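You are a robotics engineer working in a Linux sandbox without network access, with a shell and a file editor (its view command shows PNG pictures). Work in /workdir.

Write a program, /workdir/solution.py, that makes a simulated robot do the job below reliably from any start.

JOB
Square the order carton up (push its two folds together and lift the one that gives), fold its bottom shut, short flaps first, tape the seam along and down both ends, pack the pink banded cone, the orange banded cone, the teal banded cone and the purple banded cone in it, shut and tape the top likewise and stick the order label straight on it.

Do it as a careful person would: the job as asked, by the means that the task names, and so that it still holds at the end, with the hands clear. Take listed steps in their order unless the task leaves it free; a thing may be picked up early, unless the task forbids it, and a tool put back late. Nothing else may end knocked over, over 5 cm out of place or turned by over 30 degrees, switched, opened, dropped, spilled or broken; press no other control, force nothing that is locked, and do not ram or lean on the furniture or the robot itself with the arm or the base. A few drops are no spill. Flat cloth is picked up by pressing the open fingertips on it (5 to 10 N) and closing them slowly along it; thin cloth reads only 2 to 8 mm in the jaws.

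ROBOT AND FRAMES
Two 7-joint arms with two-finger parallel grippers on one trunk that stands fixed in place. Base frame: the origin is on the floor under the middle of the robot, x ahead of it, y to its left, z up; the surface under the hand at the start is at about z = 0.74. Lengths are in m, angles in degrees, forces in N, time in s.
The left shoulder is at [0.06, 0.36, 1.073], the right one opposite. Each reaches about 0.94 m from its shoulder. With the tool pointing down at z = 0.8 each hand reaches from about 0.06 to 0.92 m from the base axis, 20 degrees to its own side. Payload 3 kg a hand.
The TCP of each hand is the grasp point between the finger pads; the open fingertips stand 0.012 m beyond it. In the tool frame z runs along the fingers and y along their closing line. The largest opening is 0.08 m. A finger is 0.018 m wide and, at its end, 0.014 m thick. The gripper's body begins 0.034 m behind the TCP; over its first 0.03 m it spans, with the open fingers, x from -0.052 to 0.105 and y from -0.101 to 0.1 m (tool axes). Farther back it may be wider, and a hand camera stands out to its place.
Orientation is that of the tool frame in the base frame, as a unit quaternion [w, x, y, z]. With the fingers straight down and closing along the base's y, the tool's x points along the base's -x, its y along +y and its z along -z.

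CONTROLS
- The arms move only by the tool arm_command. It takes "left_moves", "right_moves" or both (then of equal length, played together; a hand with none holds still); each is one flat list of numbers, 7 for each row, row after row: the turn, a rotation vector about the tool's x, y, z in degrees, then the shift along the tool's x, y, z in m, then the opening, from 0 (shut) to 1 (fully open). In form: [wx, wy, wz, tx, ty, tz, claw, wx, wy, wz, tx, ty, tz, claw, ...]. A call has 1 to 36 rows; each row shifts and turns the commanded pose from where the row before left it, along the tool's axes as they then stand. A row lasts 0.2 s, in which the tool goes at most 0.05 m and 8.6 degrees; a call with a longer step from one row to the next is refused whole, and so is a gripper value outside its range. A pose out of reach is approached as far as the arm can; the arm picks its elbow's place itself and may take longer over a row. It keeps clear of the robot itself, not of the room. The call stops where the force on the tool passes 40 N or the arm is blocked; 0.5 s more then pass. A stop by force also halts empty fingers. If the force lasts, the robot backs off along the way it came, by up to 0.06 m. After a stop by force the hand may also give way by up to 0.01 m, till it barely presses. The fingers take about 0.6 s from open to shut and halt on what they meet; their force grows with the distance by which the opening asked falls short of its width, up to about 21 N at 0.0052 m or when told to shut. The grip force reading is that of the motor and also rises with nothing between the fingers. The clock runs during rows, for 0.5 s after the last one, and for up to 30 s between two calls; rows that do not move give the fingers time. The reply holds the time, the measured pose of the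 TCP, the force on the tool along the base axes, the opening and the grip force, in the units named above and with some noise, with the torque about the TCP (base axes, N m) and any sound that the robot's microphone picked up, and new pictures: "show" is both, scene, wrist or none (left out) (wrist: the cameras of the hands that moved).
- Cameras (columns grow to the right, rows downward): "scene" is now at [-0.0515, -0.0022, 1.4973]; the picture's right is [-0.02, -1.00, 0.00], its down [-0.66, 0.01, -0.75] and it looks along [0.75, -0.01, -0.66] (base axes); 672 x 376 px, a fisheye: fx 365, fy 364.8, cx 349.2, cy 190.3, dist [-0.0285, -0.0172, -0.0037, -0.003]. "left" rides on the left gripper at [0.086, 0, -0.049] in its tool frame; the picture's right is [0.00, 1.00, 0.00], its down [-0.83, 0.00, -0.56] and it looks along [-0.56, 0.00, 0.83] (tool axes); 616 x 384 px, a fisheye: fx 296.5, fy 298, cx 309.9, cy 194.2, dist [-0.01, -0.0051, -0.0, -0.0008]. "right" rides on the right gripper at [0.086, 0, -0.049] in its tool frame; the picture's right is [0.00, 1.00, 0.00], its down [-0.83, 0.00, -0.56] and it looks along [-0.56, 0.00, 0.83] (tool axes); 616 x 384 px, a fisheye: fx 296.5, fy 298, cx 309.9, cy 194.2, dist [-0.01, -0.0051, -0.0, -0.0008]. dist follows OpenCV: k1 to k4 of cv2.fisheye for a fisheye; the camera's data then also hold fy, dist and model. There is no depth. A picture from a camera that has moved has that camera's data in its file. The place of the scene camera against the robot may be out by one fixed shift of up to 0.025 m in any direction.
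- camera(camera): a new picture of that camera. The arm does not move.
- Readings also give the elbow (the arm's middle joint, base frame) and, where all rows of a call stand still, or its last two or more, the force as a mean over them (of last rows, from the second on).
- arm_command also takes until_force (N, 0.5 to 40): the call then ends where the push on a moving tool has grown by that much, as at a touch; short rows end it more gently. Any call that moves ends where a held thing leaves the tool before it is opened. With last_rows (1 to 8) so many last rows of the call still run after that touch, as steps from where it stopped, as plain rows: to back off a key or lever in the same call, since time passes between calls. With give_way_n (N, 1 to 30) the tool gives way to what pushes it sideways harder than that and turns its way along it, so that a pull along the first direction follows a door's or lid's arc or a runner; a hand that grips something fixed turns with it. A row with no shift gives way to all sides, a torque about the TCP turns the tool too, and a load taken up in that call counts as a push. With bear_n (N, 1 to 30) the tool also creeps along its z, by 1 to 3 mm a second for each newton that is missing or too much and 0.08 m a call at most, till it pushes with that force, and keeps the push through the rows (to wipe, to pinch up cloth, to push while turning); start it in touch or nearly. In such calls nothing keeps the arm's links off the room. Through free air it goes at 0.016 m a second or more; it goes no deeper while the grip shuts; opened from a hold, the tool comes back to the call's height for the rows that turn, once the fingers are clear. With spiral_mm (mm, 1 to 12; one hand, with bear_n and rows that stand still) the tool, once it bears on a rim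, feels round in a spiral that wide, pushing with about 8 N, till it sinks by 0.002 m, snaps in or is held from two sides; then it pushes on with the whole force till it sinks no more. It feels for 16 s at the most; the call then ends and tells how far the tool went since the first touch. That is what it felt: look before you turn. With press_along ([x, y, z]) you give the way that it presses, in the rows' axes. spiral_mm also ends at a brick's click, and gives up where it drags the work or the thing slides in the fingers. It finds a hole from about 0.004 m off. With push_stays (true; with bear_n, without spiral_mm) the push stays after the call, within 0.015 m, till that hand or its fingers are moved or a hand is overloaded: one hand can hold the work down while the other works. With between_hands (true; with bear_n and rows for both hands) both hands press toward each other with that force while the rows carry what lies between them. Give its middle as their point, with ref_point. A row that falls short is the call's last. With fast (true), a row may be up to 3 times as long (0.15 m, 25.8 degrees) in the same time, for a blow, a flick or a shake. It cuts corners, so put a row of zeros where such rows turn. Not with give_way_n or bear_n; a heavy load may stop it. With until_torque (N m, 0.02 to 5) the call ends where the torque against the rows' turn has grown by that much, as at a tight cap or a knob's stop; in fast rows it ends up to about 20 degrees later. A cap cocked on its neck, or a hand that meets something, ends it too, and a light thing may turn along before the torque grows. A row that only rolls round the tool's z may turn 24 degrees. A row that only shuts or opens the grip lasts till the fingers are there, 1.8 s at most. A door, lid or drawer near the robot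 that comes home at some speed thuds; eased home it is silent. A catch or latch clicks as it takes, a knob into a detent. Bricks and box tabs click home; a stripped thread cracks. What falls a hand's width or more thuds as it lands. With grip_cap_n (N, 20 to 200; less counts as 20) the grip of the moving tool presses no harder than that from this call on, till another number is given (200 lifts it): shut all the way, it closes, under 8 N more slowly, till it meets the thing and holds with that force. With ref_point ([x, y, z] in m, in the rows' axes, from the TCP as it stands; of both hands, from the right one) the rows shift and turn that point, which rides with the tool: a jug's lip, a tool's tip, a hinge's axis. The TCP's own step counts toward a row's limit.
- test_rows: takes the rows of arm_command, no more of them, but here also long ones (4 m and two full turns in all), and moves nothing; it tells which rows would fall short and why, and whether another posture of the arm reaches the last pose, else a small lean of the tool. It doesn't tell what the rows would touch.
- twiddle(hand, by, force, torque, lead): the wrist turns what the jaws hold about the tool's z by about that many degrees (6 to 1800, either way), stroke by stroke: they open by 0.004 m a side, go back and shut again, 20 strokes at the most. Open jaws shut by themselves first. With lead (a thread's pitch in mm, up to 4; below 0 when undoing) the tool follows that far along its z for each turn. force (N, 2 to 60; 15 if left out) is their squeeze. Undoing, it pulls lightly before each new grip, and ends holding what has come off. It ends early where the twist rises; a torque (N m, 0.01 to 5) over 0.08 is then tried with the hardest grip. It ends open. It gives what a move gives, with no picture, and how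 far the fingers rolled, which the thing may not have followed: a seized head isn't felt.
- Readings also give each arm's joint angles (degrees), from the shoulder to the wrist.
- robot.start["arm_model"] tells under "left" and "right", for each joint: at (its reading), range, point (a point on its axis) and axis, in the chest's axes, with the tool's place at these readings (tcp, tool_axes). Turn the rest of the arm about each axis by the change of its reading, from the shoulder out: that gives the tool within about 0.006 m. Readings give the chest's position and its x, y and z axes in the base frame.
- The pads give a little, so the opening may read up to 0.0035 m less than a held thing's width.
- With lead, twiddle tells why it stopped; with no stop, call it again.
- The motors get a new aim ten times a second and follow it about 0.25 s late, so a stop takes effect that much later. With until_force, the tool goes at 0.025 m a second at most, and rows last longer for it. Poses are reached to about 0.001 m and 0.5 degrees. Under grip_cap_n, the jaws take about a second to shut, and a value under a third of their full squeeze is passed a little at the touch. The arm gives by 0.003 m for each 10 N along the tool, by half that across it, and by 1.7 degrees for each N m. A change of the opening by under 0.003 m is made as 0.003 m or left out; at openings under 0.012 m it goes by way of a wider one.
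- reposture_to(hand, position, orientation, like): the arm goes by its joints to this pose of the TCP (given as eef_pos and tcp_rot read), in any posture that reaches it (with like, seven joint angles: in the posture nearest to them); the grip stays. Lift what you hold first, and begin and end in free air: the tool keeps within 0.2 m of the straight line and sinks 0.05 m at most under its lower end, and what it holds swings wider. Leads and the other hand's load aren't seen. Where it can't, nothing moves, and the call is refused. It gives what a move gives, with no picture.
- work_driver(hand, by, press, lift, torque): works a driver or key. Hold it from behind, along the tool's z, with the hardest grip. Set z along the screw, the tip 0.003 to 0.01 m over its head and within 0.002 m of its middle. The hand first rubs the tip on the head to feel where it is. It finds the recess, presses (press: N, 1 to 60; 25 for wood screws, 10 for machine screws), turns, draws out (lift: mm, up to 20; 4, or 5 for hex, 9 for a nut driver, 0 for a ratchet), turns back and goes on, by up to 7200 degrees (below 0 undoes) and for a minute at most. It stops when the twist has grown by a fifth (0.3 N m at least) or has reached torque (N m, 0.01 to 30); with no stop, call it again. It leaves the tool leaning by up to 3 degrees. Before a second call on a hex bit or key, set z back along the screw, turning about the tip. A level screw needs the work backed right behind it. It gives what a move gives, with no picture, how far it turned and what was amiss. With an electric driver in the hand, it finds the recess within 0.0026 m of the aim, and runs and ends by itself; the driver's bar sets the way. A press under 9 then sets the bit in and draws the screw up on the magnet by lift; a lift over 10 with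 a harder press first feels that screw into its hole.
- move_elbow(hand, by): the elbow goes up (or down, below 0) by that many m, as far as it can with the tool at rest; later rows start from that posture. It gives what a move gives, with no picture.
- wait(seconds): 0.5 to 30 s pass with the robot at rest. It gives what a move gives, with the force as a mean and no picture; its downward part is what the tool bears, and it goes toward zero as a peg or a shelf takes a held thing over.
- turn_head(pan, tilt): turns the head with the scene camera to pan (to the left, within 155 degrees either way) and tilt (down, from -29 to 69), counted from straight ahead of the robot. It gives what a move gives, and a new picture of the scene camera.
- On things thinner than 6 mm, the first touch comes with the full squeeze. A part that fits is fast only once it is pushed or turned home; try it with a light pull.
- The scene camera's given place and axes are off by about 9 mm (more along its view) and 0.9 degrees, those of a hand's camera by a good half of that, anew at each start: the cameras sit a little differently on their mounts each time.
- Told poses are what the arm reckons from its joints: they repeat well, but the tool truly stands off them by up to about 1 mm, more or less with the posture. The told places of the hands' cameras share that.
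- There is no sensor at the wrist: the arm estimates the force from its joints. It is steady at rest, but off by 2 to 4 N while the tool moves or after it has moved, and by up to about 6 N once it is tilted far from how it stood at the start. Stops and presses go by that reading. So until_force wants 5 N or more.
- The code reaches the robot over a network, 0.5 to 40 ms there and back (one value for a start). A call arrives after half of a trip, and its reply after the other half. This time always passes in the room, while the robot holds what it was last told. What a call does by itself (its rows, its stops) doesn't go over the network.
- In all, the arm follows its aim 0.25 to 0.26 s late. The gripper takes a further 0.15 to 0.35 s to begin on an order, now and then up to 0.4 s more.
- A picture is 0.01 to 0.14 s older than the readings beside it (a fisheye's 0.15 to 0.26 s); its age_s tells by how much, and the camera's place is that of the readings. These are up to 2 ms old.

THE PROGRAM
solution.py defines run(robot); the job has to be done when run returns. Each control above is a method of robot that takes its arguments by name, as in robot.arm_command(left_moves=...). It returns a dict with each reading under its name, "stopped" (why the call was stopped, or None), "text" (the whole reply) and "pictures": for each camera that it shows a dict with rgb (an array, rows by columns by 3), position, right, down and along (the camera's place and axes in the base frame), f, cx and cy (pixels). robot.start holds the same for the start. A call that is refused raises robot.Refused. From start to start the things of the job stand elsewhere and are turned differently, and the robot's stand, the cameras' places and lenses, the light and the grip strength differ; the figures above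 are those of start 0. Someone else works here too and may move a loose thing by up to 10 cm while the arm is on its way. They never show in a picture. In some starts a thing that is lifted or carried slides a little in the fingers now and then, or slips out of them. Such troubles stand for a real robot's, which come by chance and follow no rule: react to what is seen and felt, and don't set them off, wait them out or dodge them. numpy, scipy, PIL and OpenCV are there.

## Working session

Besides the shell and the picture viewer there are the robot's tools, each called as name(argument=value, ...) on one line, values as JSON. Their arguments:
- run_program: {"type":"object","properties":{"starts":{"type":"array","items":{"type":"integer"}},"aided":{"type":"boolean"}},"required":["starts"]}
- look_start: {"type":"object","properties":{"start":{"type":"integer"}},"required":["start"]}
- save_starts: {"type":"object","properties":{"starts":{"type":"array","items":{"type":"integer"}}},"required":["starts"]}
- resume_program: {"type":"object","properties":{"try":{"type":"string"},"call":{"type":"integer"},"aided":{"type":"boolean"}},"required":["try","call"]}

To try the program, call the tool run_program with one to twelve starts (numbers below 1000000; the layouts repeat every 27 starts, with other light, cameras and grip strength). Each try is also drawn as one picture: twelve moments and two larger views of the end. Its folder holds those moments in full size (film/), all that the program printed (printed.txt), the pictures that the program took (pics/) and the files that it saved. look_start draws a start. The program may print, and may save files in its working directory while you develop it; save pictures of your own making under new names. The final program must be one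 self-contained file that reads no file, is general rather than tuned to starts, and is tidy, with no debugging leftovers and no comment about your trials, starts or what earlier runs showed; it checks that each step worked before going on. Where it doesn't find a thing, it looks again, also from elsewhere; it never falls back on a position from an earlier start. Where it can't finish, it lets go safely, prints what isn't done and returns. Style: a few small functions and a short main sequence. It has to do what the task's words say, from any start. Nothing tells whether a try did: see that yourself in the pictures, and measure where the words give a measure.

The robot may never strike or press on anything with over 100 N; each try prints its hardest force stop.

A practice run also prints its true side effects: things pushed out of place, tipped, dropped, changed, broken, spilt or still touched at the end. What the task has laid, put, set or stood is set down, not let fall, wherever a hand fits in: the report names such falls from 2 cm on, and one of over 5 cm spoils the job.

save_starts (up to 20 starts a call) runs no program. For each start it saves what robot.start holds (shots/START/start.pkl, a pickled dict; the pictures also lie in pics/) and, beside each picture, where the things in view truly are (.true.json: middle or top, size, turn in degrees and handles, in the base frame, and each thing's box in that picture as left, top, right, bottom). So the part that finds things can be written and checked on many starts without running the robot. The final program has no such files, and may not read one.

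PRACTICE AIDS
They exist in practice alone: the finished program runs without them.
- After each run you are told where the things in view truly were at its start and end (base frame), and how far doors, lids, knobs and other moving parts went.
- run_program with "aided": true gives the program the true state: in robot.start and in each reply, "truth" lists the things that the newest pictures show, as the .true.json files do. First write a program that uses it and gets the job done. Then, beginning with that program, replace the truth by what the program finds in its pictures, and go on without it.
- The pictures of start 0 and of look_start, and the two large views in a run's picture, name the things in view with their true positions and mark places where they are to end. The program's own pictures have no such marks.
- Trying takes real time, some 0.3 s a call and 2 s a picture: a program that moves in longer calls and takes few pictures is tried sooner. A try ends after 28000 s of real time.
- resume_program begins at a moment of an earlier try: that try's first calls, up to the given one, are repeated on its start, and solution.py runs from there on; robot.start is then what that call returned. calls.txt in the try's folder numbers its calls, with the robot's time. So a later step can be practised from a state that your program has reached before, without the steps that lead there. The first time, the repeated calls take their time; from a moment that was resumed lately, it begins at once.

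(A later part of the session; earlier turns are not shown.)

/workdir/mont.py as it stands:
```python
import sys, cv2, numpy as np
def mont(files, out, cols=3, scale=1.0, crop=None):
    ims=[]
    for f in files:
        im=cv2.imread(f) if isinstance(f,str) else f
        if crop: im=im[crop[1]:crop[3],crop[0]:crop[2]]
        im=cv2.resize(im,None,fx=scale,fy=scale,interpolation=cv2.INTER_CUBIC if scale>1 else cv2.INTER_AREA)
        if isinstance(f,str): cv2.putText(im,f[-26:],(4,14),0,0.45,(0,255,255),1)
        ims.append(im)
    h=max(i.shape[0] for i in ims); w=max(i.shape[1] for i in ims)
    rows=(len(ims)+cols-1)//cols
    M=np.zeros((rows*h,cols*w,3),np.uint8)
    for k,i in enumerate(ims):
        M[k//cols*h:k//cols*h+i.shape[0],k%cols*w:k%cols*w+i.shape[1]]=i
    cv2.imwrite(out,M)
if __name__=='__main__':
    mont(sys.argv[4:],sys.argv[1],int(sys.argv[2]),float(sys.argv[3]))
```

```bash
cd /workdir && ls && ls dev && cat dev/base.py && cat dev/kin.py && cat dev/dbg.py && cat mk.sh
```

```text
__pycache__
cam.py
dev
last.sh
mk.sh
mont.py
pics
runs
shots
solution.py
start0
tab.py
truth0.pkl
v
base.py
dbg.py
e1.py
e2.py
e3.py
e4.py
e5.py
e6.py
e7.py
e8.py
e9.py
kin.py
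off.py
start.py
import numpy as np, cv2, json, pickle, time
from scipy.spatial.transform import Rotation as Rot
np.set_printoptions(precision=4, suppress=True, linewidth=200)
A = lambda *a: np.array(a, float)
X, Y, Z = np.eye(3)
def unit(v):
    v = np.asarray(v, float); return v / np.linalg.norm(v)
def rot(axis, deg): return Rot.from_rotvec(unit(axis) * np.radians(deg)).as_matrix()
def frame(z, x):
    z = unit(z); x = unit(np.asarray(x, float) - z * np.dot(x, z)); return np.column_stack([x, np.cross(z, x), z])
DOWN = frame(-Z, -X)
def q2R(q): return Rot.from_quat([q[1], q[2], q[3], q[0]]).as_matrix()
def R2q(R):
    q = Rot.from_matrix(R).as_quat(); return [float(q[3]), float(q[0]), float(q[1]), float(q[2])]
CAMP = A(0.086, 0, -0.049)
CAMR = np.column_stack([A(0, 1, 0), unit(A(-0.8268, 0, -0.5625)), unit(A(-0.5625, 0, 0.8268))])
def look_pose(eye, target, down):
    a = unit(np.asarray(target) - eye); d = unit(np.asarray(down, float) - a * np.dot(down, a)); r = np.cross(d, a)
    R = np.column_stack([r, d, a]) @ CAMR.T
    return np.asarray(eye) - R @ CAMP, R
class Bot:
    def __init__(s, robot):
        s.r = robot; s.last = robot.start; s.claw = {h: min(1, robot.start[h + '_opening'] / 0.08) for h in ('left', 'right')}
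        s.truth = {}; s.n = 0; s.take(robot.start)
    def take(s, rep):
        if 'left_eef_pos' in rep: s.last = rep
        for t in rep.get('truth') or []:
            if isinstance(t, dict): s.truth[t['name']] = t
        return rep
    def pose(s, h): return np.array(s.last[h + '_eef_pos']), q2R(s.last[h + '_tcp_rot'])
    def force(s, h): return np.array(s.last[h + '_force'])
    def rows(s, h, path):
        p, R = s.pose(h); out = []
        for (q, Q, c) in path:
            out.append(list(np.degrees(Rot.from_matrix(R.T @ Q).as_rotvec())) + list(R.T @ (q - p)) + [c]); p, R = q, Q
        return out
    def interp(s, hands, step=0.045, turn=8):
        """hands: {h: [(p,R[,claw]), ...]} of equal length"""
        cur = {h: (*s.pose(h), s.claw[h]) for h in hands}; out = {h: [] for h in hands}
        for k in range(len(next(iter(hands.values())))):
            n = 1; tg = {}
            for h in hands:
                w = hands[h][k]; p, R, c = cur[h]
                q = p if w[0] is None else np.asarray(w[0], float); Q = R if len(w) < 2 or w[1] is None else w[1]; cc = w[2] if len(w) > 2 else c
                rv = Rot.from_matrix(R.T @ Q).as_rotvec(); tg[h] = (q, Q, cc, rv)
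                n = max(n, int(np.ceil(np.linalg.norm(q - p) / step - 1e-6)), int(np.ceil(np.degrees(np.linalg.norm(rv)) / turn - 1e-6)))
            for h in hands:
                p, R, c = cur[h]; q, Q, cc, rv = tg[h]
                for i in range(1, n + 1): out[h].append((p + (q - p) * i / n, R @ Rot.from_rotvec(rv * i / n).as_matrix(), cc))
                cur[h] = (q, Q, cc)
        return out
    def go(s, step=0.045, turn=8, show=None, left=None, right=None, **kw):
        hands = {h: w for h, w in (('left', left), ('right', right)) if w is not None}
        hands = {h: (w if isinstance(w, list) else [w]) for h, w in hands.items()}
        paths = s.interp(hands, step, turn); n = len(next(iter(paths.values())))
        for i in range(0, n, 36):
            a = {h + '_moves': [float(v) for r in s.rows(h, paths[h][i:i + 36]) for v in r] for h in hands}
            if show and i + 36 >= n: a['show'] = show
            rep = s.take(s.r.arm_command(**a, **kw))
            for h in hands: s.claw[h] = paths[h][min(n, i + 36) - 1][2]
            if rep['stopped']: break
        for h in hands:
            p, R = s.pose(h); q, Q, _ = paths[h][-1]
            print(f"[{rep['clock']:.1f}] {h[0]} p{p} e{np.round((p-q)*1000,1)} a{np.degrees(np.linalg.norm(Rot.from_matrix(R.T@Q).as_rotvec())):.1f} F{s.force(h)} o{rep[h+'_opening']} g{rep[h+'_finger_force']}", (rep['stopped'] or '')[:110], [l for l in rep['text'].split('\n') if 'sound' in l or 'heard' in l] or '')
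        return rep
    def mv(s, h, *w, **kw): return s.go(**{h: tuple(w)}, **kw)
    def pic(s, c, name=None):
        rep = s.take(s.r.camera(camera=c)); p = rep['pictures'][c]
        if name: pickle.dump(p, open(name + '.pkl', 'wb'))
        return p
    def tr(s, key=''):
        for n, t in s.truth.items():
            if key in n: print('   T', {k: v for k, v in t.items() if k not in ('box', 'moves', 'shut_open')})
class Arm:
    def __init__(s, start, h):
        m = start['arm_model'][h]; o = np.array(start['chest position'])
        s.q0 = np.array(m['at']); s.lim = np.array(m['range']); s.pt = np.array(m['point']) + o
        s.ax = np.array([unit(a) for a in m['axis']]); s.p0 = np.array(m['tcp']) + o; s.R0 = np.array(m['tool_axes']).T
    def fk(s, q):
        R, t, pts, axes = np.eye(3), np.zeros(3), [], []
        for a, p, Q in zip(s.ax, s.pt, Rot.from_rotvec(s.ax * np.radians(q - s.q0)[:, None]).as_matrix()):
            pts.append(R @ p + t); axes.append(R @ a)
            t = t + R @ (p - Q @ p); R = R @ Q
        return R @ s.p0 + t, R @ s.R0, np.array(pts), np.array(axes)
    def ik(s, p, R, q, n=40):
        q = np.array(q, float)
        for _ in range(n):
            t, Q, pts, axes = s.fk(q)
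            e = np.r_[p - t, .3 * Rot.from_matrix(R @ Q.T).as_rotvec()]
            J = np.vstack([np.cross(axes, t - pts).T, .3 * axes.T])
            pull = np.zeros(7); pull[2] = -np.radians(q[2]) * .5
            Ji = J.T @ np.linalg.inv(J @ J.T + 1e-4 * np.eye(6))
            d = np.degrees(Ji @ e + (np.eye(7) - Ji @ J) @ pull)
            q = np.clip(q + d * min(1, 25 / (np.abs(d).max() + 1e-9)), s.lim[:, 0] + 4, s.lim[:, 1] - 4)
        return q, np.linalg.norm(e)
    def best(s, p, R):
        out = []
        for q5 in (-60, 0, 60):
            for q7 in (-150, -45, 60):
                q, e = s.ik(p, R, [10, 15, 0, 115, q5, 60, q7], 25)
                out.append((e * 100 + (abs(q[4]) + abs(q[2])) / 300 + max(0, 20 - (q - s.lim[:, 0]).min(), 20 - (s.lim[:, 1] - q).min()) / 30, list(q), e))
        c, q, e = min(out); return np.array(q), e
def swing(b, h, p, R, like=None):
    if like is None: like, e = Arm(b.r.start if 'arm_model' in b.r.start else START, h).best(p, R)
    rep = b.take(b.r.reposture_to(hand=h, position=[float(v) for v in p], orientation=R2q(R), like=[float(v) for v in like]))
    print(f"[{rep['clock']:.1f}] swing {h} like {np.round(like)} got {rep[h+'_joint angles']} e{np.round((b.pose(h)[0]-p)*1000,1)}", rep['stopped'] or '')
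    return rep
def walls(b, cam='scene'):
    b.truth={}; b.pic(cam)
    t=b.truth.get('order carton inside',{})
    print('    ', ' '.join('%s=%s'%(''.join(w[0] for w in n[13:].split()),t['now']) for n,t in sorted(b.truth.items()) if 'now' in t), t.get('top'), t.get('yaw'))
def carton(b):
    t=b.truth['order carton inside']; u=rot(Z,t['yaw'])@X; w=np.cross(Z,u)
    c=np.array(t['top'])+w*0.055; c[2]=0.742
    return c,u,w
def tilt(d,deg): return frame(unit(d)*np.cos(np.radians(deg))-Z*np.sin(np.radians(deg)),Z)
def tip(p,R,c=None):
    return (np.asarray(p)-.012*R[:,2],R) if c is None else (np.asarray(p)-.012*R[:,2],R,c)
def sd(a): return np.sin(np.radians(a))
def cd(a): return np.cos(np.radians(a))
def boxf(b,h=.197):
    walls(b); P={}; s=None
    for k in ('left','right','front','back'):
        for n,t in b.truth.items():
            if n.startswith('order carton '+k):
                P[k]=np.array(t['centre'] if 'wall' in n else t['pivot'])
                if k in ('front','back') and 'flap' in n: s=unit(t['axis'])
    if 'left' in P and 'right' in P: c=(P['left']+P['right'])/2; s=unit((P['left']-P['right'])*A(1,1,0))
    else: c=(P['front']+P['back'])/2
    s=s*np.sign(s[0]); c[2]=.74+h; print('     box',c,np.degrees(np.arctan2(s[1],s[0])).round(1))
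    return c,s,np.cross(Z,s)
def qs(b): print('     q',b.last['left_joint angles'],b.last['right_joint angles'])
def ff(b):
    r=b.r.wait(seconds=.5); print('     F',r['left_force'],r['right_force'])
#!/bin/bash
cd /workdir; cat dev/base.py dev/start.py dev/kin.py dev/dbg.py "$@" > solution.py
python3 -m py_compile solution.py
```

```bash
cd /workdir && for f in e2 e4 e5 e6 e7 e8 e9; do echo "#### $f"; cat dev/$f.py; done; cat cam.py; cat dev/off.py
```

```text
#### e2
def run(robot):
    b = Bot(robot)
    u=rot(Z,-89)@X
    RL=frame(-Z,-u); RR=frame(-Z,u)
    print(robot.start['text'])
    b.mv('right',None,None); b.mv('right',None,None)
    walls(b)
    p0=b.pose('right')[0]; a0=np.radians(13.2)
    def at(a): a=np.radians(a); return p0+.15*(u*(np.cos(a)-np.cos(a0))+Z*(np.sin(a)-np.sin(a0)))
    for a in (20,30,45):
        b.mv('right',at(a),RR,step=.005); r=robot.wait(seconds=.5); print(r['right_force'],r['left_force'])
        walls(b)
    b.mv('right',at(45)+u*.02,RR,step=.005); walls(b)
    b.mv('right',at(45),RR,step=.005); walls(b)
    b.mv('left',b.pose('left')[0]-u*.01)
    b.mv('left',b.pose('left')[0]+Z*.2-u*.02); walls(b)
    for a in (60,75,90,105,120):
        b.mv('right',at(a)-Z*.005,RR,step=.005); r=robot.wait(seconds=.5); print(r['right_force'],r['left_force'])
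        walls(b)
    b.mv('right',b.pose('right')[0]+u*.1,RR,step=.01); walls(b)
    robot.wait(seconds=10); walls(b)
#### e4
def run(robot):
    b = Bot(robot)
    u=rot(Z,-89)@X
    p0=b.pose('right')[0]
    for i in range(4):
        r=robot.wait(seconds=15); print(r['right_force'],r['left_force']); walls(b)
    for i in range(1,6):
        b.mv('right',p0+u*.015*i-Z*.001*i*i,None,step=.005); r=robot.wait(seconds=.5); print(r['right_force'],r['left_force']); walls(b)
    b.mv('right',b.pose('right')[0]+u*.05,None,step=.01); walls(b)
#### e5
def run(robot):
    b = Bot(robot)
    b.go(left=(b.pose('left')[0]+Y*.01+Z*.25,),right=(b.pose('right')[0]+Z*.2,))
    b.go(left=(A(.5,.42,1.1),),right=(A(.45,-.2,1.05),))
    walls(b); c,u,w=carton(b); th=np.radians(b.truth['order carton left wall']['now'])
    D=c-u*.105+.15*(u*np.cos(th)+Z*np.sin(th))+Z*.004
    g=D+u*.06-w*(.135-.018)+Z*.008
    R=frame(w*np.cos(np.radians(25))-Z*np.sin(np.radians(25)),u)
    b.mv('right',g-R[:,2]*.07+Z*.08,R,.6); print(b.last['right_joint angles'])
    b.mv('right',g-R[:,2]*.05,R,.6,show='both')
    b.mv('right',g,R,.6,step=.02); b.mv('right',None,None,0); walls(b)
    P=c+w*.135; P=P+u*np.dot(g-P,u); P[2]=.74
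    path=[]
    for k in range(1,13):
        a=7.5*k; Q=rot(-u,a)
        path.append((P+Q@(g-P)-w*.2*k/12+Z*.015*min(1,k/4),rot(-u,a*65/90)@R,0))
    b.go(right=path[:6]); walls(b); b.tr('bottom flap')
    b.go(right=path[6:]); walls(b); b.tr('bottom flap')
    p,R=b.pose('right')
    b.mv('right',A(.6,.03,p[2]),rot(Z,-18)@R); 
    b.mv('right',b.pose('right')[0]-Z*.013,None,step=.01); walls(b)
    b.mv('right',None,None,.5); walls(b)
    b.mv('right',b.pose('right')[0]+Z*.1);b.mv('right',A(.55,-.35,1.1)); walls(b); b.tr('carton')
#### e6
def tilt(d,deg): return frame(d*np.cos(np.radians(deg))-Z*np.sin(np.radians(deg)),Z)
def run(robot):
    b = Bot(robot)
    u=rot(Z,-105)@X; w=np.cross(Z,u); th=np.radians(39.6)
    Ac=A(.521,.123,.905)-u*.105; C=Ac+.21*u+.15*(u*np.cos(th)+w*np.sin(th)); m=(Ac+C)/2; e=unit(C-Ac); print(Ac,C,e)
    RL,RR=tilt(e,12),tilt(-e,12)
    def at(t,o,back=0):
        d=np.sqrt(.21**2+.15**2+2*.21*.15*np.cos(np.radians(t)))/2+.002-o/2/np.tan(np.radians(t/2))+.012+back
        return dict(left=(m-e*d,RL,o/.08),right=(m+e*d,RR,o/.08))
    swing(b,'left',Ac-e*.1+Z*.15,RL); swing(b,'right',C+e*.1+Z*.15,RR); print(b.last['left_joint angles'],b.last['right_joint angles'])
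    b.go(**at(40,.024,.06),show='both'); print(b.last['left_joint angles'],b.last['right_joint angles'])
    b.go(**at(40,.024),step=.02)
    for T in (90,120,150,165):
        for t in range(60,T+1,15): 
            if t>=T-30: b.go(**at(t,.024),step=.01)
        r=robot.wait(seconds=.5); print(r['right_force'],r['left_force']); walls(b)
        b.go(**at(T*.42,.024,.0),step=.01); walls(b)
        r=robot.wait(seconds=.5); print(r['right_force'],r['left_force'])
#### e7
def run(robot):
    b = Bot(robot)
    m=A(.552,.055,.905); e=unit(A(.0238,-1,0))
    RL,RR=tilt(e,12),tilt(-e,12)
    def at(t,o,back=0):
        d=np.sqrt(.21**2+.15**2+2*.21*.15*cd(t))/2+.002-o/2/np.tan(np.radians(t/2))+.012+back
        return dict(left=(m-e*d,RL,o/.08),right=(m+e*d,RR,o/.08))
    b.go(**at(130,.008),step=.01); walls(b)
    b.go(**at(80,.008,.01),step=.01); walls(b)
    b.go(left=(m-e*.25+Z*.15,),right=(m+e*.25+Z*.15,))
    c,s,t=boxf(b); u=-s; w=np.cross(Z,u)
    R=frame(-Z,u); g=c+w*.075+Z*.058
    swing(b,'right',g+Z*.09,R); b.mv('right',None,None,.7); b.mv('right',g,R); b.mv('right',None,None,0)
    Q=rot(Z,-np.degrees(np.arctan2(s[1],s[0]))); c2=A(.62,.08,c[2])
    b.mv('right',g+Z*.012); b.mv('right',c2+Q@(g-c)+Z*.012,Q@R,step=.02,turn=5); walls(b); b.mv('right',c2+Q@(g-c),step=.005); b.mv('right',None,None,.5)
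    b.mv('right',b.pose('right')[0]+Z*.08); qs(b)
    RL=frame(-Z*cd(15)-Y*sd(15),Y); RR=frame(-Z*cd(15)+Y*sd(15),-Y)
    swing(b,'right',A(.62,-.15,1.12),RR); swing(b,'left',A(.62,.3,1.12),RL)
    c,s,t=boxf(b)
    def sp(a,r=.06,dz=0):
        o=t*(.073+r*sd(a)-.011*cd(a))+Z*(r*cd(a)+.004*sd(a)+dz)
        return tip(c+o,RL,1),tip(c+o*A(-1,-1,1),RR,1)
    l,r=sp(0,dz=.05); b.go(left=l,right=r,show='both'); qs(b)
    l,r=sp(0); b.go(left=l,right=r,step=.02)
    P=[sp(a) for a in range(10,111,10)]
    b.go(left=[p[0] for p in P],right=[p[1] for p in P],step=.02); walls(b)
    l,r=sp(110,dz=.12); b.go(left=l,right=r,step=.02); walls(b)
#### e8
def ff(b):
    r=b.r.wait(seconds=.5); print('     F',r['left_force'],r['right_force'])
def run(robot):
    b = Bot(robot)
    b.go(left=(A(.62,.3,1.12),),right=(A(.55,-.1,1.12),))
    c,s,t=boxf(b)
    RL,RR=frame(-Z,t),frame(-Z,-t)
    def at(a,r=.058,dz=0,o=0):
        v=s*(.105-r*sd(a)+.002*cd(a)+.054+o)+Z*(-.004+r*cd(a)+.002*sd(a)+dz)
        return tip(c+v,RL,1),tip(c+v*A(-1,-1,1),RR,1)
    def both(P,**k): b.go(left=[p[0] for p in P],right=[p[1] for p in P],**k)
    both([at(0,dz=.05,o=.012)]); both([at(0,o=.012)]); qs(b); ff(b)
    for aa in ((0,15,30),(45,60),(75,90),(105,),(115,)):
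        both([at(a,.058-.01*min(1,a/60)) for a in aa],step=.02); ff(b); boxf(b)
    both([at(90,.05,.1,.03)],step=.02); ff(b); boxf(b)
#### e9
def run(robot):
    b = Bot(robot)
    b.go(left=(A(.62,.35,1.12),),right=(A(.55,-.1,1.12),))
    c,s,t=boxf(b)
    RH=frame(-Z*cd(8)+t*sd(8),-t); RL=tilt(-t,42); RR=tilt(t,42)
    swing(b,'left',c+t*.2+Z*.1,RL)
    h=c-t*.035
    b.mv('right',*tip(h+Z*.07,RH,1)); b.mv('right',*tip(h+Z*.055,RH,1)); b.mv('right',*tip(h+Z*.014,RH,1),step=.01); ff(b); boxf(b)
    def lf(a,sg,r=.055,o=0):
        v=sg*t*(.075-r*sd(a)+(.008+o)*cd(a))+Z*(r*cd(a)+(.008+o)*sd(a))
        return tip(c+v+s*.04*sg,RL if sg>0 else RR,1)
    b.mv('left',*tip(c+s*.04+t*.17+Z*.01,RL,1))
    b.go(left=[lf(a,1) for a in (-65,-45,-30,-15,0)],step=.02); ff(b); boxf(b)
    b.mv('right',*tip(h-Z*.004,RH,1),step=.01,until_force=10); ff(b); boxf(b)
    for aa in ((15,30),(45,60),(75,88)):
        b.go(left=[lf(a,1,.055-.008*a/90) for a in aa],step=.02); ff(b); boxf(b)
    b.mv('right',*tip(h+Z*.1-t*.05,RH,1)); boxf(b)
    swing(b,'right',c-t*.2+Z*.1,RR); boxf(b)
    b.mv('right',*tip(c-s*.04-t*.17+Z*.01,RR,1))
    b.go(right=[lf(a,-1) for a in (-65,-45,-30,-15,0)],step=.02); ff(b); boxf(b)
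    b.go(right=[lf(a,-1,.055-.008*a/90) for a in (15,30,45,60,75,88)],step=.02); ff(b); boxf(b)
    b.go(left=(b.pose('left')[0]+t*.08+Z*.1,),right=(b.pose('right')[0]-t*.08+Z*.1,)); boxf(b)
import json, numpy as np, cv2
np.set_printoptions(precision=4, suppress=True, linewidth=200)
def load(f):
    c=json.load(open(f.replace('.png','.json'))); c['rgb']=cv2.imread(f)[:,:,::-1].copy()
    for k in ('position','right','down','along'): c[k]=np.array(c[k])
    return c
def rays(c,uv):
    uv=np.asarray(uv,float).reshape(-1,2)
    x=(uv[:,0]-c['cx'])/c['f']; y=(uv[:,1]-c['cy'])/c['fy']; rd=np.hypot(x,y)+1e-12; th=rd.copy(); k=c['dist']
    for _ in range(8): th=rd/(1+k[0]*th**2+k[1]*th**4+k[2]*th**6+k[3]*th**8)
    s=np.sin(th)/rd
    return np.outer(x*s,c['right'])+np.outer(y*s,c['down'])+np.outer(np.cos(th),c['along'])
def proj(c,P):
    d=np.asarray(P,float)-c['position']; x=d@c['right']; y=d@c['down']; z=d@c['along']; r=np.hypot(x,y)+1e-12; th=np.arctan2(r,z); k=c['dist']
    td=th*(1+k[0]*th**2+k[1]*th**4+k[2]*th**6+k[3]*th**8)
    return np.stack([c['cx']+c['f']*td*x/r,c['cy']+c['fy']*td*y/r],-1)
def ortho(c,o,eu,ev,nu,nv,res):
    u,v=np.meshgrid(np.arange(nu)*res,np.arange(nv)*res)
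    P=np.asarray(o)+u[...,None]*np.asarray(eu)+v[...,None]*np.asarray(ev)
    uv=proj(c,P).astype(np.float32)
    return cv2.remap(c['rgb'],uv[...,0],uv[...,1],cv2.INTER_CUBIC)
def grid(im,res,u0,v0,su=1,sv=1,step=0.01):
    im=im.copy()
    for ax,(a0,s,n) in enumerate(((u0,su,im.shape[1]),(v0,sv,im.shape[0]))):
        lo,hi=sorted((a0,a0+s*n*res))
        for k in range(int(np.ceil(lo/step)),int(hi/step)+1):
            i=int(round((k*step-a0)*s/res))
            if i<0 or i>=n: continue
            if ax==0: im[:,i]=im[:,i]*0.7+np.array([0,255,255])*0.3; cv2.putText(im,'%d'%round(k*step*1000),(i+1,10),0,0.35,(255,255,0),1)
            else: im[i]=im[i]*0.7+np.array([0,255,255])*0.3; cv2.putText(im,'%d'%round(k*step*1000),(0,i-1),0,0.35,(255,255,0),1)
    return im
import pickle
for f in ('base','start','kin','dbg'): exec(open('/workdir/dev/%s.py'%f).read())
L,R_=Arm(START,'left'),Arm(START,'right')
T0=pickle.load(open('/workdir/truth0.pkl','rb'))
```

View /workdir/start0/pics/000_scene.png

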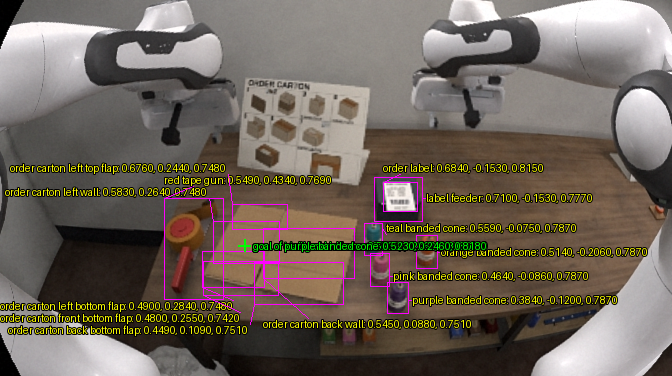

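```bash
cd /workdir && ls v runs; cat shots/16/pics/000_scene.true.json | head -c 9000; cat last.sh; cat tab.py
```

```text
runs:
003_start0
004_start0
005_start16
006_start16
007_start16
008_start16
009_start16
010_start16
011_start16
012_start16
013_start16
014_start16
015_start16
016_start16
017_start16
018_start16
019_start16
020_start16

v:
a.png
b.png
{"time_s": 0.0, "things": [{"name": "pink banded cone", "centre": [0.682, -0.276, 0.787], "size": [0.046, 0.044, 0.095], "yaw": -107.0, "tilt": 0, "foot_top_z": [0.74, 0.835], "box": [402, 216, 418, 245]}, {"name": "order carton inside", "top": [0.6, 0.175, 0.818], "size": [0.198, 0.138], "yaw": -90.0}, {"name": "orange banded cone", "centre": [0.563, -0.308, 0.787], "size": [0.046, 0.044, 0.095], "yaw": 139.0, "tilt": 0, "foot_top_z": [0.74, 0.835], "box": [422, 244, 441, 274]}, {"name": "teal banded cone", "centre": [0.482, -0.264, 0.787], "size": [0.046, 0.044, 0.095], "yaw": 120.0, "tilt": 0, "foot_top_z": [0.74, 0.835], "box": [413, 269, 434, 299]}, {"name": "purple banded cone", "centre": [0.495, -0.177, 0.787], "size": [0.046, 0.044, 0.095], "yaw": -10.0, "tilt": 0, "foot_top_z": [0.74, 0.835], "box": [379, 268, 399, 299]}, {"name": "order label", "centre": [0.765, -0.175, 0.815], "size": [0.076, 0.114, 0.0], "yaw": -90.0, "tilt": 0, "foot_top_z": [0.814, 0.816], "box": [359, 194, 390, 220]}, {"name": "order carton left wall", "centre": [0.655, 0.205, 0.748], "moves": "turns", "axis": [-1.0, 0.0, 0.0], "pivot": [0.655, 0.13, 0.749], "now": 2.0, "shut_open": [90.0, 0.0], "box": [217, 238, 272, 275]}, {"name": "order carton left bottom flap", "centre": [0.56, 0.205, 0.748], "handles": [[0.53, 0.181, 0.749]], "moves": "turns", "axis": [0.0, -1.0, 0.03], "pivot": [0.598, 0.205, 0.748], "now": 0.0, "shut_open": [90.0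, 0.0], "box": [214, 266, 270, 297]}, {"name": "order carton front bottom flap", "centre": [0.556, 0.175, 0.742], "handles": [[0.526, 0.209, 0.742]], "moves": "turns", "axis": [0.0, 1.0, 0.0], "pivot": [0.594, 0.175, 0.742], "now": 0.0, "shut_open": [90.0, 0.0], "box": [214, 269, 291, 300]}, {"name": "order carton back wall", "centre": [0.655, 0.025, 0.751], "moves": "turns", "axis": [-1.0, 0.0, 0.0], "pivot": [0.655, -0.08, 0.749], "now": 178.0, "shut_open": [90.0, 0.0], "box": [268, 233, 348, 272]}, {"name": "order carton back bottom flap", "centre": [0.556, 0.025, 0.751], "handles": [[0.526, -0.009, 0.751]], "moves": "turns", "axis": [0.0, -1.0, 0.0], "pivot": [0.594, 0.025, 0.751], "now": 0.0, "shut_open": [90.0, 0.0], "box": [269, 264, 349, 295]}, {"name": "order carton left top flap", "centre": [0.75, 0.205, 0.748], "handles": [[0.78, 0.205, 0.748]], "moves": "turns", "axis": [0.0, 1.0, -0.03], "pivot": [0.712, 0.205, 0.748], "now": 0.0, "shut_open": [90.0, 0.0], "box": [225, 221, 273, 244]}, {"name": "order carton front top flap", "centre": [0.754, 0.175, 0.742], "handles": [[0.784, 0.175, 0.742]], "moves": "turns", "axis": [0.0, -1.0, 0.0], "pivot": [0.716, 0.175, 0.742], "now": 0.0, "shut_open": [90.0, 0.0]}, {"name": "order carton right wall", "centre": [0.655, -0.005, 0.744], "moves": "turns", "axis": [-1.0, 0.0, 0.0], "pivot": [0.655, 0.07, 0.743], "now": 2.0, "shut_open": [90.0, 0.0]}, {"name": "order carton right bottom flap", "centre": [0.56, -0.005, 0.744], "handles": [[0.53, 0.019, 0.744]], "moves": "turns", "axis": [0.0, 1.0, -0.03], "pivot": [0.598, -0.005, 0.744], "now": -0.0, "shut_open": [90.0, 0.0]}, {"name": "order carton back top flap", "centre": [0.754, 0.025, 0.751], "handles": [[0.784, 0.025, 0.751]], "moves": "turns", "axis": [0.0, 1.0, 0.0],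 "pivot": [0.716, 0.025, 0.751], "now": 0.0, "shut_open": [90.0, 0.0], "box": [272, 218, 341, 239]}]}#!/bin/bash
ls -d /workdir/runs/* | tail -1
import json,pickle,numpy as np
T={}
for s in range(27):
    d={}
    for c in ['scene','left','right']:
        for t in json.load(open(f'shots/{s}/pics/000_{c}.true.json'))['things']:
            d[t['name']]=t
    T[s]=d
pickle.dump(T,open('truth0.pkl','wb'))
names=sorted({n for d in T.values() for n in d})
print(names)
for s,d in T.items():
    st=pickle.load(open(f'shots/{s}/start.pkl','rb'))
    def g(n,k='centre'):
        t=d.get(n)
        return '-' if t is None else f"{t.get(k)} {t.get('yaw')}"
    print(s,'in',g('order carton inside','top'),d.get('order carton inside',{}).get('size'),'| gun',g('red tape gun'),'| feed',g('label feeder'),'| lab',g('order label'), '| lw', d.get('order carton left wall',{}).get('now'), st['chest position'])
for s,d in T.items():
    print(s,[ (n[:4],d[n]['centre'][:2]) for n in d if 'cone' in n],[ (n,d[n].get('centre')) for n in d if 'cone' not in n and 'order' not in n and 'gun' not in n and 'feeder' not in n])
for s in range(27):
    st=pickle.load(open(f'shots/{s}/start.pkl','rb'))
    print(s,st['left_eef_pos'],st['left_tcp_rot'],st['right_eef_pos'],st['right_tcp_rot'],st['head pan, tilt'],st['left_joint angles'])
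```

```bash
cd /workdir && ls runs/003_start0/pics runs/004_start0/pics runs/009_start16/pics runs/020_start16/pics; cat dev/e3.py; cat dev/e1.py; cat runs/020_start16/printed.txt | head -60
```

```text
runs/003_start0/pics:
000_left.json
000_left.png
000_right.json
000_right.png
000_scene.json
000_scene.png
005_left.json
005_left.png
006_left.json
006_left.png
008_left.json
008_left.png
009_left.json
009_left.png
009_scene.json
009_scene.png
010_left.json
010_left.png
010_scene.json
010_scene.png
011_left.json
011_left.png
011_scene.json
011_scene.png
012_left.json
012_left.png
012_scene.json
012_scene.png

runs/004_start0/pics:
000_left.json
000_left.png
000_right.json
000_right.png
000_scene.json
000_scene.png
005_left.json
005_left.png
009_left.json
009_left.png
012_left.json
012_left.png
016_left.json
016_left.png
019_left.json
019_left.png
023_left.json
023_left.png
030_right.json
030_right.png
033_right.json
033_right.png
037_right.json
037_right.png
041_right.json
041_right.png
041_scene.json
041_scene.png
043_right.json
043_right.png
044_scene.json
044_scene.png
047_right.json
047_right.png
048_left.json
048_left.png

runs/009_start16/pics:
000_left.json
000_left.png
000_right.json
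000_right.png
000_scene.json
000_scene.png
001_scene.json
001_scene.png
002_left.json
002_left.png
002_right.json
002_right.png
005_left.json
005_left.png
007_left.json
007_left.png
007_scene.json
007_scene.png
009_left.json
009_left.png
009_scene.json
009_scene.png
010_right.json
010_right.png

runs/020_start16/pics:
179_scene.json
179_scene.png
181_scene.json
181_scene.png
188_scene.json
188_scene.png
192_scene.json
192_scene.png
195_scene.json
195_scene.png
198_scene.json
198_scene.png
201_scene.json
201_scene.png
204_scene.json
204_scene.png
206_scene.json
206_scene.png
208_scene.json
208_scene.png
212_scene.json
212_scene.png
215_scene.json
215_scene.png
217_scene.json
217_scene.png
ROLLER=A(-.182,-.033,0)
def gp(c,lean):
    R=rot(Y,lean)@frame(-Y,Z); return c-R@ROLLER,R
def st(b):
    r=b.r.wait(seconds=.5); print('     F',r['left_force'],'T',r['left_torque'],r['left_opening'])
def run(robot):
    b = Bot(robot); b.claw['left']=0
    p,R=look_pose(A(.63,-.09,.885),A(.63,.1,.79),Y+Z)
    b.mv('right',A(p[0],p[1]-.05,1.0),R)
    c=A(.58,.11,.7525+.013)
    b.mv('left',*gp(c+Z*.01,15),step=.03); st(b)
    b.mv('right',p,R,show='wrist')
    b.mv('left',*gp(c-Z*.01,15),until_force=6); st(b)
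    p0,R0=b.pose('left'); c=p0+R0@ROLLER; print(c)
    b.mv('left',*gp(c-Z*.002,15)); st(b); b.pic('right')
    for d in (.01,.03,.06):
        b.mv('left',b.pose('left')[0]+X*(.01 if d<.02 else .03),None,step=.005); st(b); b.pic('right')
    b.mv('left',b.pose('left')[0]+X*.02+Z*.02,None,step=.005); st(b); b.pic('right'); b.tr('inside'); b.tr('tape')
    p0,R0=b.pose('left'); c=p0+R0@ROLLER
    for l in (0,-20,-35):
        b.mv('left',*gp(c,l),step=.01); st(b); b.pic('right')
    b.mv('left',b.pose('left')[0]+X*.02+Z*.02,None,step=.005); st(b); b.pic('right');b.pic('scene'); b.tr('inside'); b.tr('tape')
def run(robot):
    b = Bot(robot)
    b.go(right=(A(.45,-.35,1.1),DOWN))
    for eye,tg,d in [((.685,.395,.92),(.685,.40,.77),X),((.69,.30,.90),(.68,.40,.77),Y),((.66,.27,.86),(.66,.40,.77),Y+Z),((.77,.46,.90),(.68,.41,.77),-Y),((.68,.53,.88),(.68,.41,.77),-Y),((.5,.25,.88),(.52,.42,.77),Y+Z)]:
        p,R=look_pose(A(*eye),A(*tg),d)
        b.mv('left',b.pose('left')[0]*A(1,1,0)+A(0,0,.98))
        b.mv('left',A(p[0],p[1],.98),R)
        r=b.mv('left',p,R,show='wrist')
    b.mv('left',b.pose('left')[0]*A(1,1,0)+A(0,0,1.05))
    b.mv('left',A(.55,.35,1.1),DOWN)
    for eye,tg,d in [((.66,-.153,.98),(.68,-.153,.81),X),((.56,-.153,.96),(.67,-.153,.81),X),((.66,-.30,.90),(.66,-.153,.81),Y+Z)]:
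        p,R=look_pose(A(*eye),A(*tg),d)
        b.mv('right',b.pose('right')[0]*A(1,1,0)+A(0,0,1.0))
        b.mv('right',A(p[0],p[1],1.0),R)
        r=b.mv('right',p,R,show='wrist')
    # the left hand seen by the right camera
    b.mv('right',A(.55,-.3,1.1),DOWN)
    b.mv('left',A(.62,.1,1.05),DOWN)
    p,R=look_pose(A(.62,-.2,1.08),A(.62,.1,1.12),Z)
    r=b.mv('right',p,R,show='both')
    r=b.mv('left',None,rot(Z,90)@DOWN); b.pic('right');b.pic('scene')
    r=b.mv('left',None,rot(Z,90)@DOWN,0); b.mv('left',None,None); b.pic('right');b.pic('left')
[161.2] l p[0.6191 0.3493 1.1202] e[-0.9 -0.7  0.2] a0.4 F[ 0.8 -0.2  0.4] o0.08 g0.1  
[161.2] r p[ 0.5501 -0.1001  1.121 ] e[ 0.1 -0.1  1. ] a0.1 F[-0.8  0.4  0.4] o0.08 g0.0  
     bbf=-52.9 btf=1.1 bw=95.8 fbf=-53.3 lbf=46.3 lw=84.2 rbf=46.3 rw=84.2 [0.639, 0.081, 0.931] 177.0
     box [0.632  0.0815 0.937 ] -2.9
[165.0] swing left like [ -5.  13.  -0. 111.  50.  73.  58.] got [-6.2, 13.4, 1.0, 111.4, 49.9, 72.8, 58.6] e[-0.1 -0.2  0.4] 
[166.5] r p[0.6306 0.0458 1.0192] e[0.5 0.9 0.3] a0.4 F[ 0.1 -0.1 -0.2] o0.08 g0.0  
[167.2] r p[0.6303 0.0445 1.0034] e[ 0.2 -0.4 -0.5] a0.3 F[-0.8  0.6  1.9] o0.08 g0.0  
[168.8] r p[0.6306 0.0442 0.9663] e[ 0.5 -0.7  3.4] a0.3 F[0.9 1.  5.7] o0.0796 g0.2  
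     F [3.3, -0.1, 1.3] [1.4, 1.5, 5.4]
     bbf=-52.7 btf=-0.5 bw=96.5 fbf=-53.2 lbf=68.5 ltf=-1.0 lw=83.5 rbf=74.7 rw=83.5 [0.625, 0.083, 0.931] 176.0
     box [0.6165 0.0845 0.937 ] -4.6
[171.0] l p[0.6816 0.2582 0.9555] e[0.5 0.1 0.5] a0.4 F[ 3.2 -0.2  1.1] o0.08 g0.2  
[172.9] l p[0.6774 0.1718 0.9999] e[ 0.7  0.6 -0.1] a0.4 F[3.6 4.1 0.4] o0.08 g0.1  
     F [3.6, 4.0, 0.4] [-1.4, -1.2, 5.4]
     bbf=-52.7 btf=-0.6 bw=94.7 fbf=-5.8 lbf=67.9 ltf=-1.0 lw=85.3 rbf=46.3 rw=85.3 [0.615, 0.077, 0.933] 178.0
     box [0.6095 0.0795 0.937 ] -2.4
[175.3] r p[0.629  0.0458 0.9563] e[-1.1  0.9 11.4] a0.5 F[-1.3 -0.7  3.6] o0.08 g0.1 stopped in row 3 (right hand): the force on the tool changed by as much as was asked; the commanded pose now l 
     F [3.0, 2.0, 2.0] [-1.3, 0.0, 2.8]
     bbf=-52.6 btf=1.1 bw=93.5 fbf=-6.6 lbf=78.2 ltf=-1.0 lw=86.5 rbf=46.3 rw=86.5 [0.608, 0.074, 0.931] -179.0
     box [0.604 0.074 0.937] 1.1
[177.3] l p[0.6748 0.1447 0.9944] e[-0.5  0.7  0. ] a0.3 F[2.7 2.7 0.7] o0.08 g0.1  
     F [2.7, 2.6, 0.8] [-0.6, 0.3, 2.9]
     bbf=-52.6 btf=1.5 bw=91.5 fbf=5.1 lbf=75.5 ltf=-1.0 lw=88.5 rbf=46.2 rw=88.5 [0.592, 0.046, 0.931] -165.0
     box [0.5905 0.046  0.937 ] 14.6
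[179.3] l p[0.6747 0.1246 0.9775] e[0.4 0.3 0.7] a0.3 F[1.5 3.4 2.7] o0.08 g0.1  
     F [1.5, 3.4, 2.6] [-1.4, -1.8, 4.4]
     bbf=-52.5 bw=91.3 fbf=4.8 ftf=0.9 lbf=72.2 ltf=-1.0 lw=88.7 rbf=46.1 rw=88.7 [0.592, 0.022, 0.931] -164.0
     box [0.5905 0.0215 0.937 ] 16.6
[181.3] l p[0.6736 0.1159 0.9538] e[-0.2 -0.5 -0.9] a0.3 F[1.2 3.2 1. ] o0.08 g0.1  
     F [1.0, 2.8, 1.2] [-0.4, -1.8, 4.0]
     bbf=-52.5 bw=93.9 fbf=-4.2 ftf=0.6 lbf=70.0 ltf=-1.0 lw=86.1 rbf=46.1 rw=86.1 [0.597, 0.007, 0.931] -161.0
     box [0.592  0.0055 0.937 ] 19.4
[183.5] r p[ 0.6278 -0.0043  1.0472] e[ 0.2  0.8 -1.7] a0.7 F[-2.2 -0.3  0.2] o0.08 g0.0  
     bbf=-52.5 bw=95.8 fbf=-13.2 ftf=0.6 lbf=46.3 ltf=-1.0 lw=84.2 rbf=46.1 rw=84.2 [0.595, 0.003, 0.931] -162.0
     box [0.588  0.0005 0.937 ] 18.3
[187.3] swing right like [ 14.  10.   0. 118.  61.  55.  68.] got [14.6, 9.6, -1.1, 118.3, 61.0, 54.9, 67.8] e[ 0.1  0.5 -0.2] 
     bbf=-52.5 bw=95.8 fbf=-13.2 ftf=0.6 lbf=46.3 ltf=-1.0 lw=84.2 rbf=46.1 rw=84.2 [0.595, 0.003, 0.931] -162.0
     box [0.588  0.0005 0.937 ] 18.3
[188.4] r p[ 0.5824 -0.0959  0.9556] e[-0.5 -0.8  0.6] a0.3 F[-6.   0.2  0.5] o0.08 g0.1  
[190.4] r p[ 0.588  -0.0081  0.9994] e[ 0.7  0.1 -0.6] a0.5 F[-5.  -2.   0.7] o0.08 g0.0  
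     F [4.0, 1.9, -0.6] [-4.8, -2.1, 0.4]
     bbf=-42.6 bw=128.4 fbf=-27.6 ftf=0.6 lbf=40.2 ltf=-1.0 lw=51.6 rbf=22.1 rw=51.6 [0.692, 0.01, 0.934] 169.0
     box [0.645 0.042 0.937] -11.1
[193.2] r p[0.5905 0.0455 0.9582] e[ 0.3 -1.1  3.5] a1.0 F[-9.7 -3.2  6.2] o0.08 g0.0  
     F [4.5, 2.0, -0.5] [-9.6, -3.2, 6.5]
     bbf=-43.7 bw=152.7 fbf=-28.2 ftf=0.6 lbf=28.1 ltf=-1.0 lw=27.2 rbf=22.9 rw=27.2 [0.694, 0.008, 0.906] 160.0
     box [0.6535 0.101  0.937 ] -13.2
[196.1] l p[0.6791 0.1952 1.0534] e[ 0.3 -1.  -0.3] a0.2 F[3.2 0.6 1.3] o0.08 g0.0  
[196.1] r p[ 0.5887 -0.0332  1.0549] e[ 2.3  1.2 -3.3] a0.9 F[-4.9  2.2 -0.1] o0.08 g0.0  
     bbf=-36.8 fbf=-24.0 ftf=0.6 lbf=36.3 ltf=-1.0 lw=56.1 rbf=32.5 rtf=-0.5 rw=56.1 [0.611, -0.016, 0.825] 163.0
     box [0.603  0.1035 0.937 ] -17.2
```

```bash
cd /workdir && python3 mont.py v/a.png 2 1.2 runs/004_start0/pics/005_left.png runs/004_start0/pics/009_left.png runs/004_start0/pics/012_left.png runs/004_start0/pics/016_left.png runs/004_start0/pics/019_left.png runs/004_start0/pics/023_left.png; python3 mont.py v/b.png 2 1.3 runs/003_start0/pics/005_left.png runs/003_start0/pics/006_left.png runs/003_start0/pics/008_left.png runs/003_start0/pics/009_left.png
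```

```text
(no output)
```

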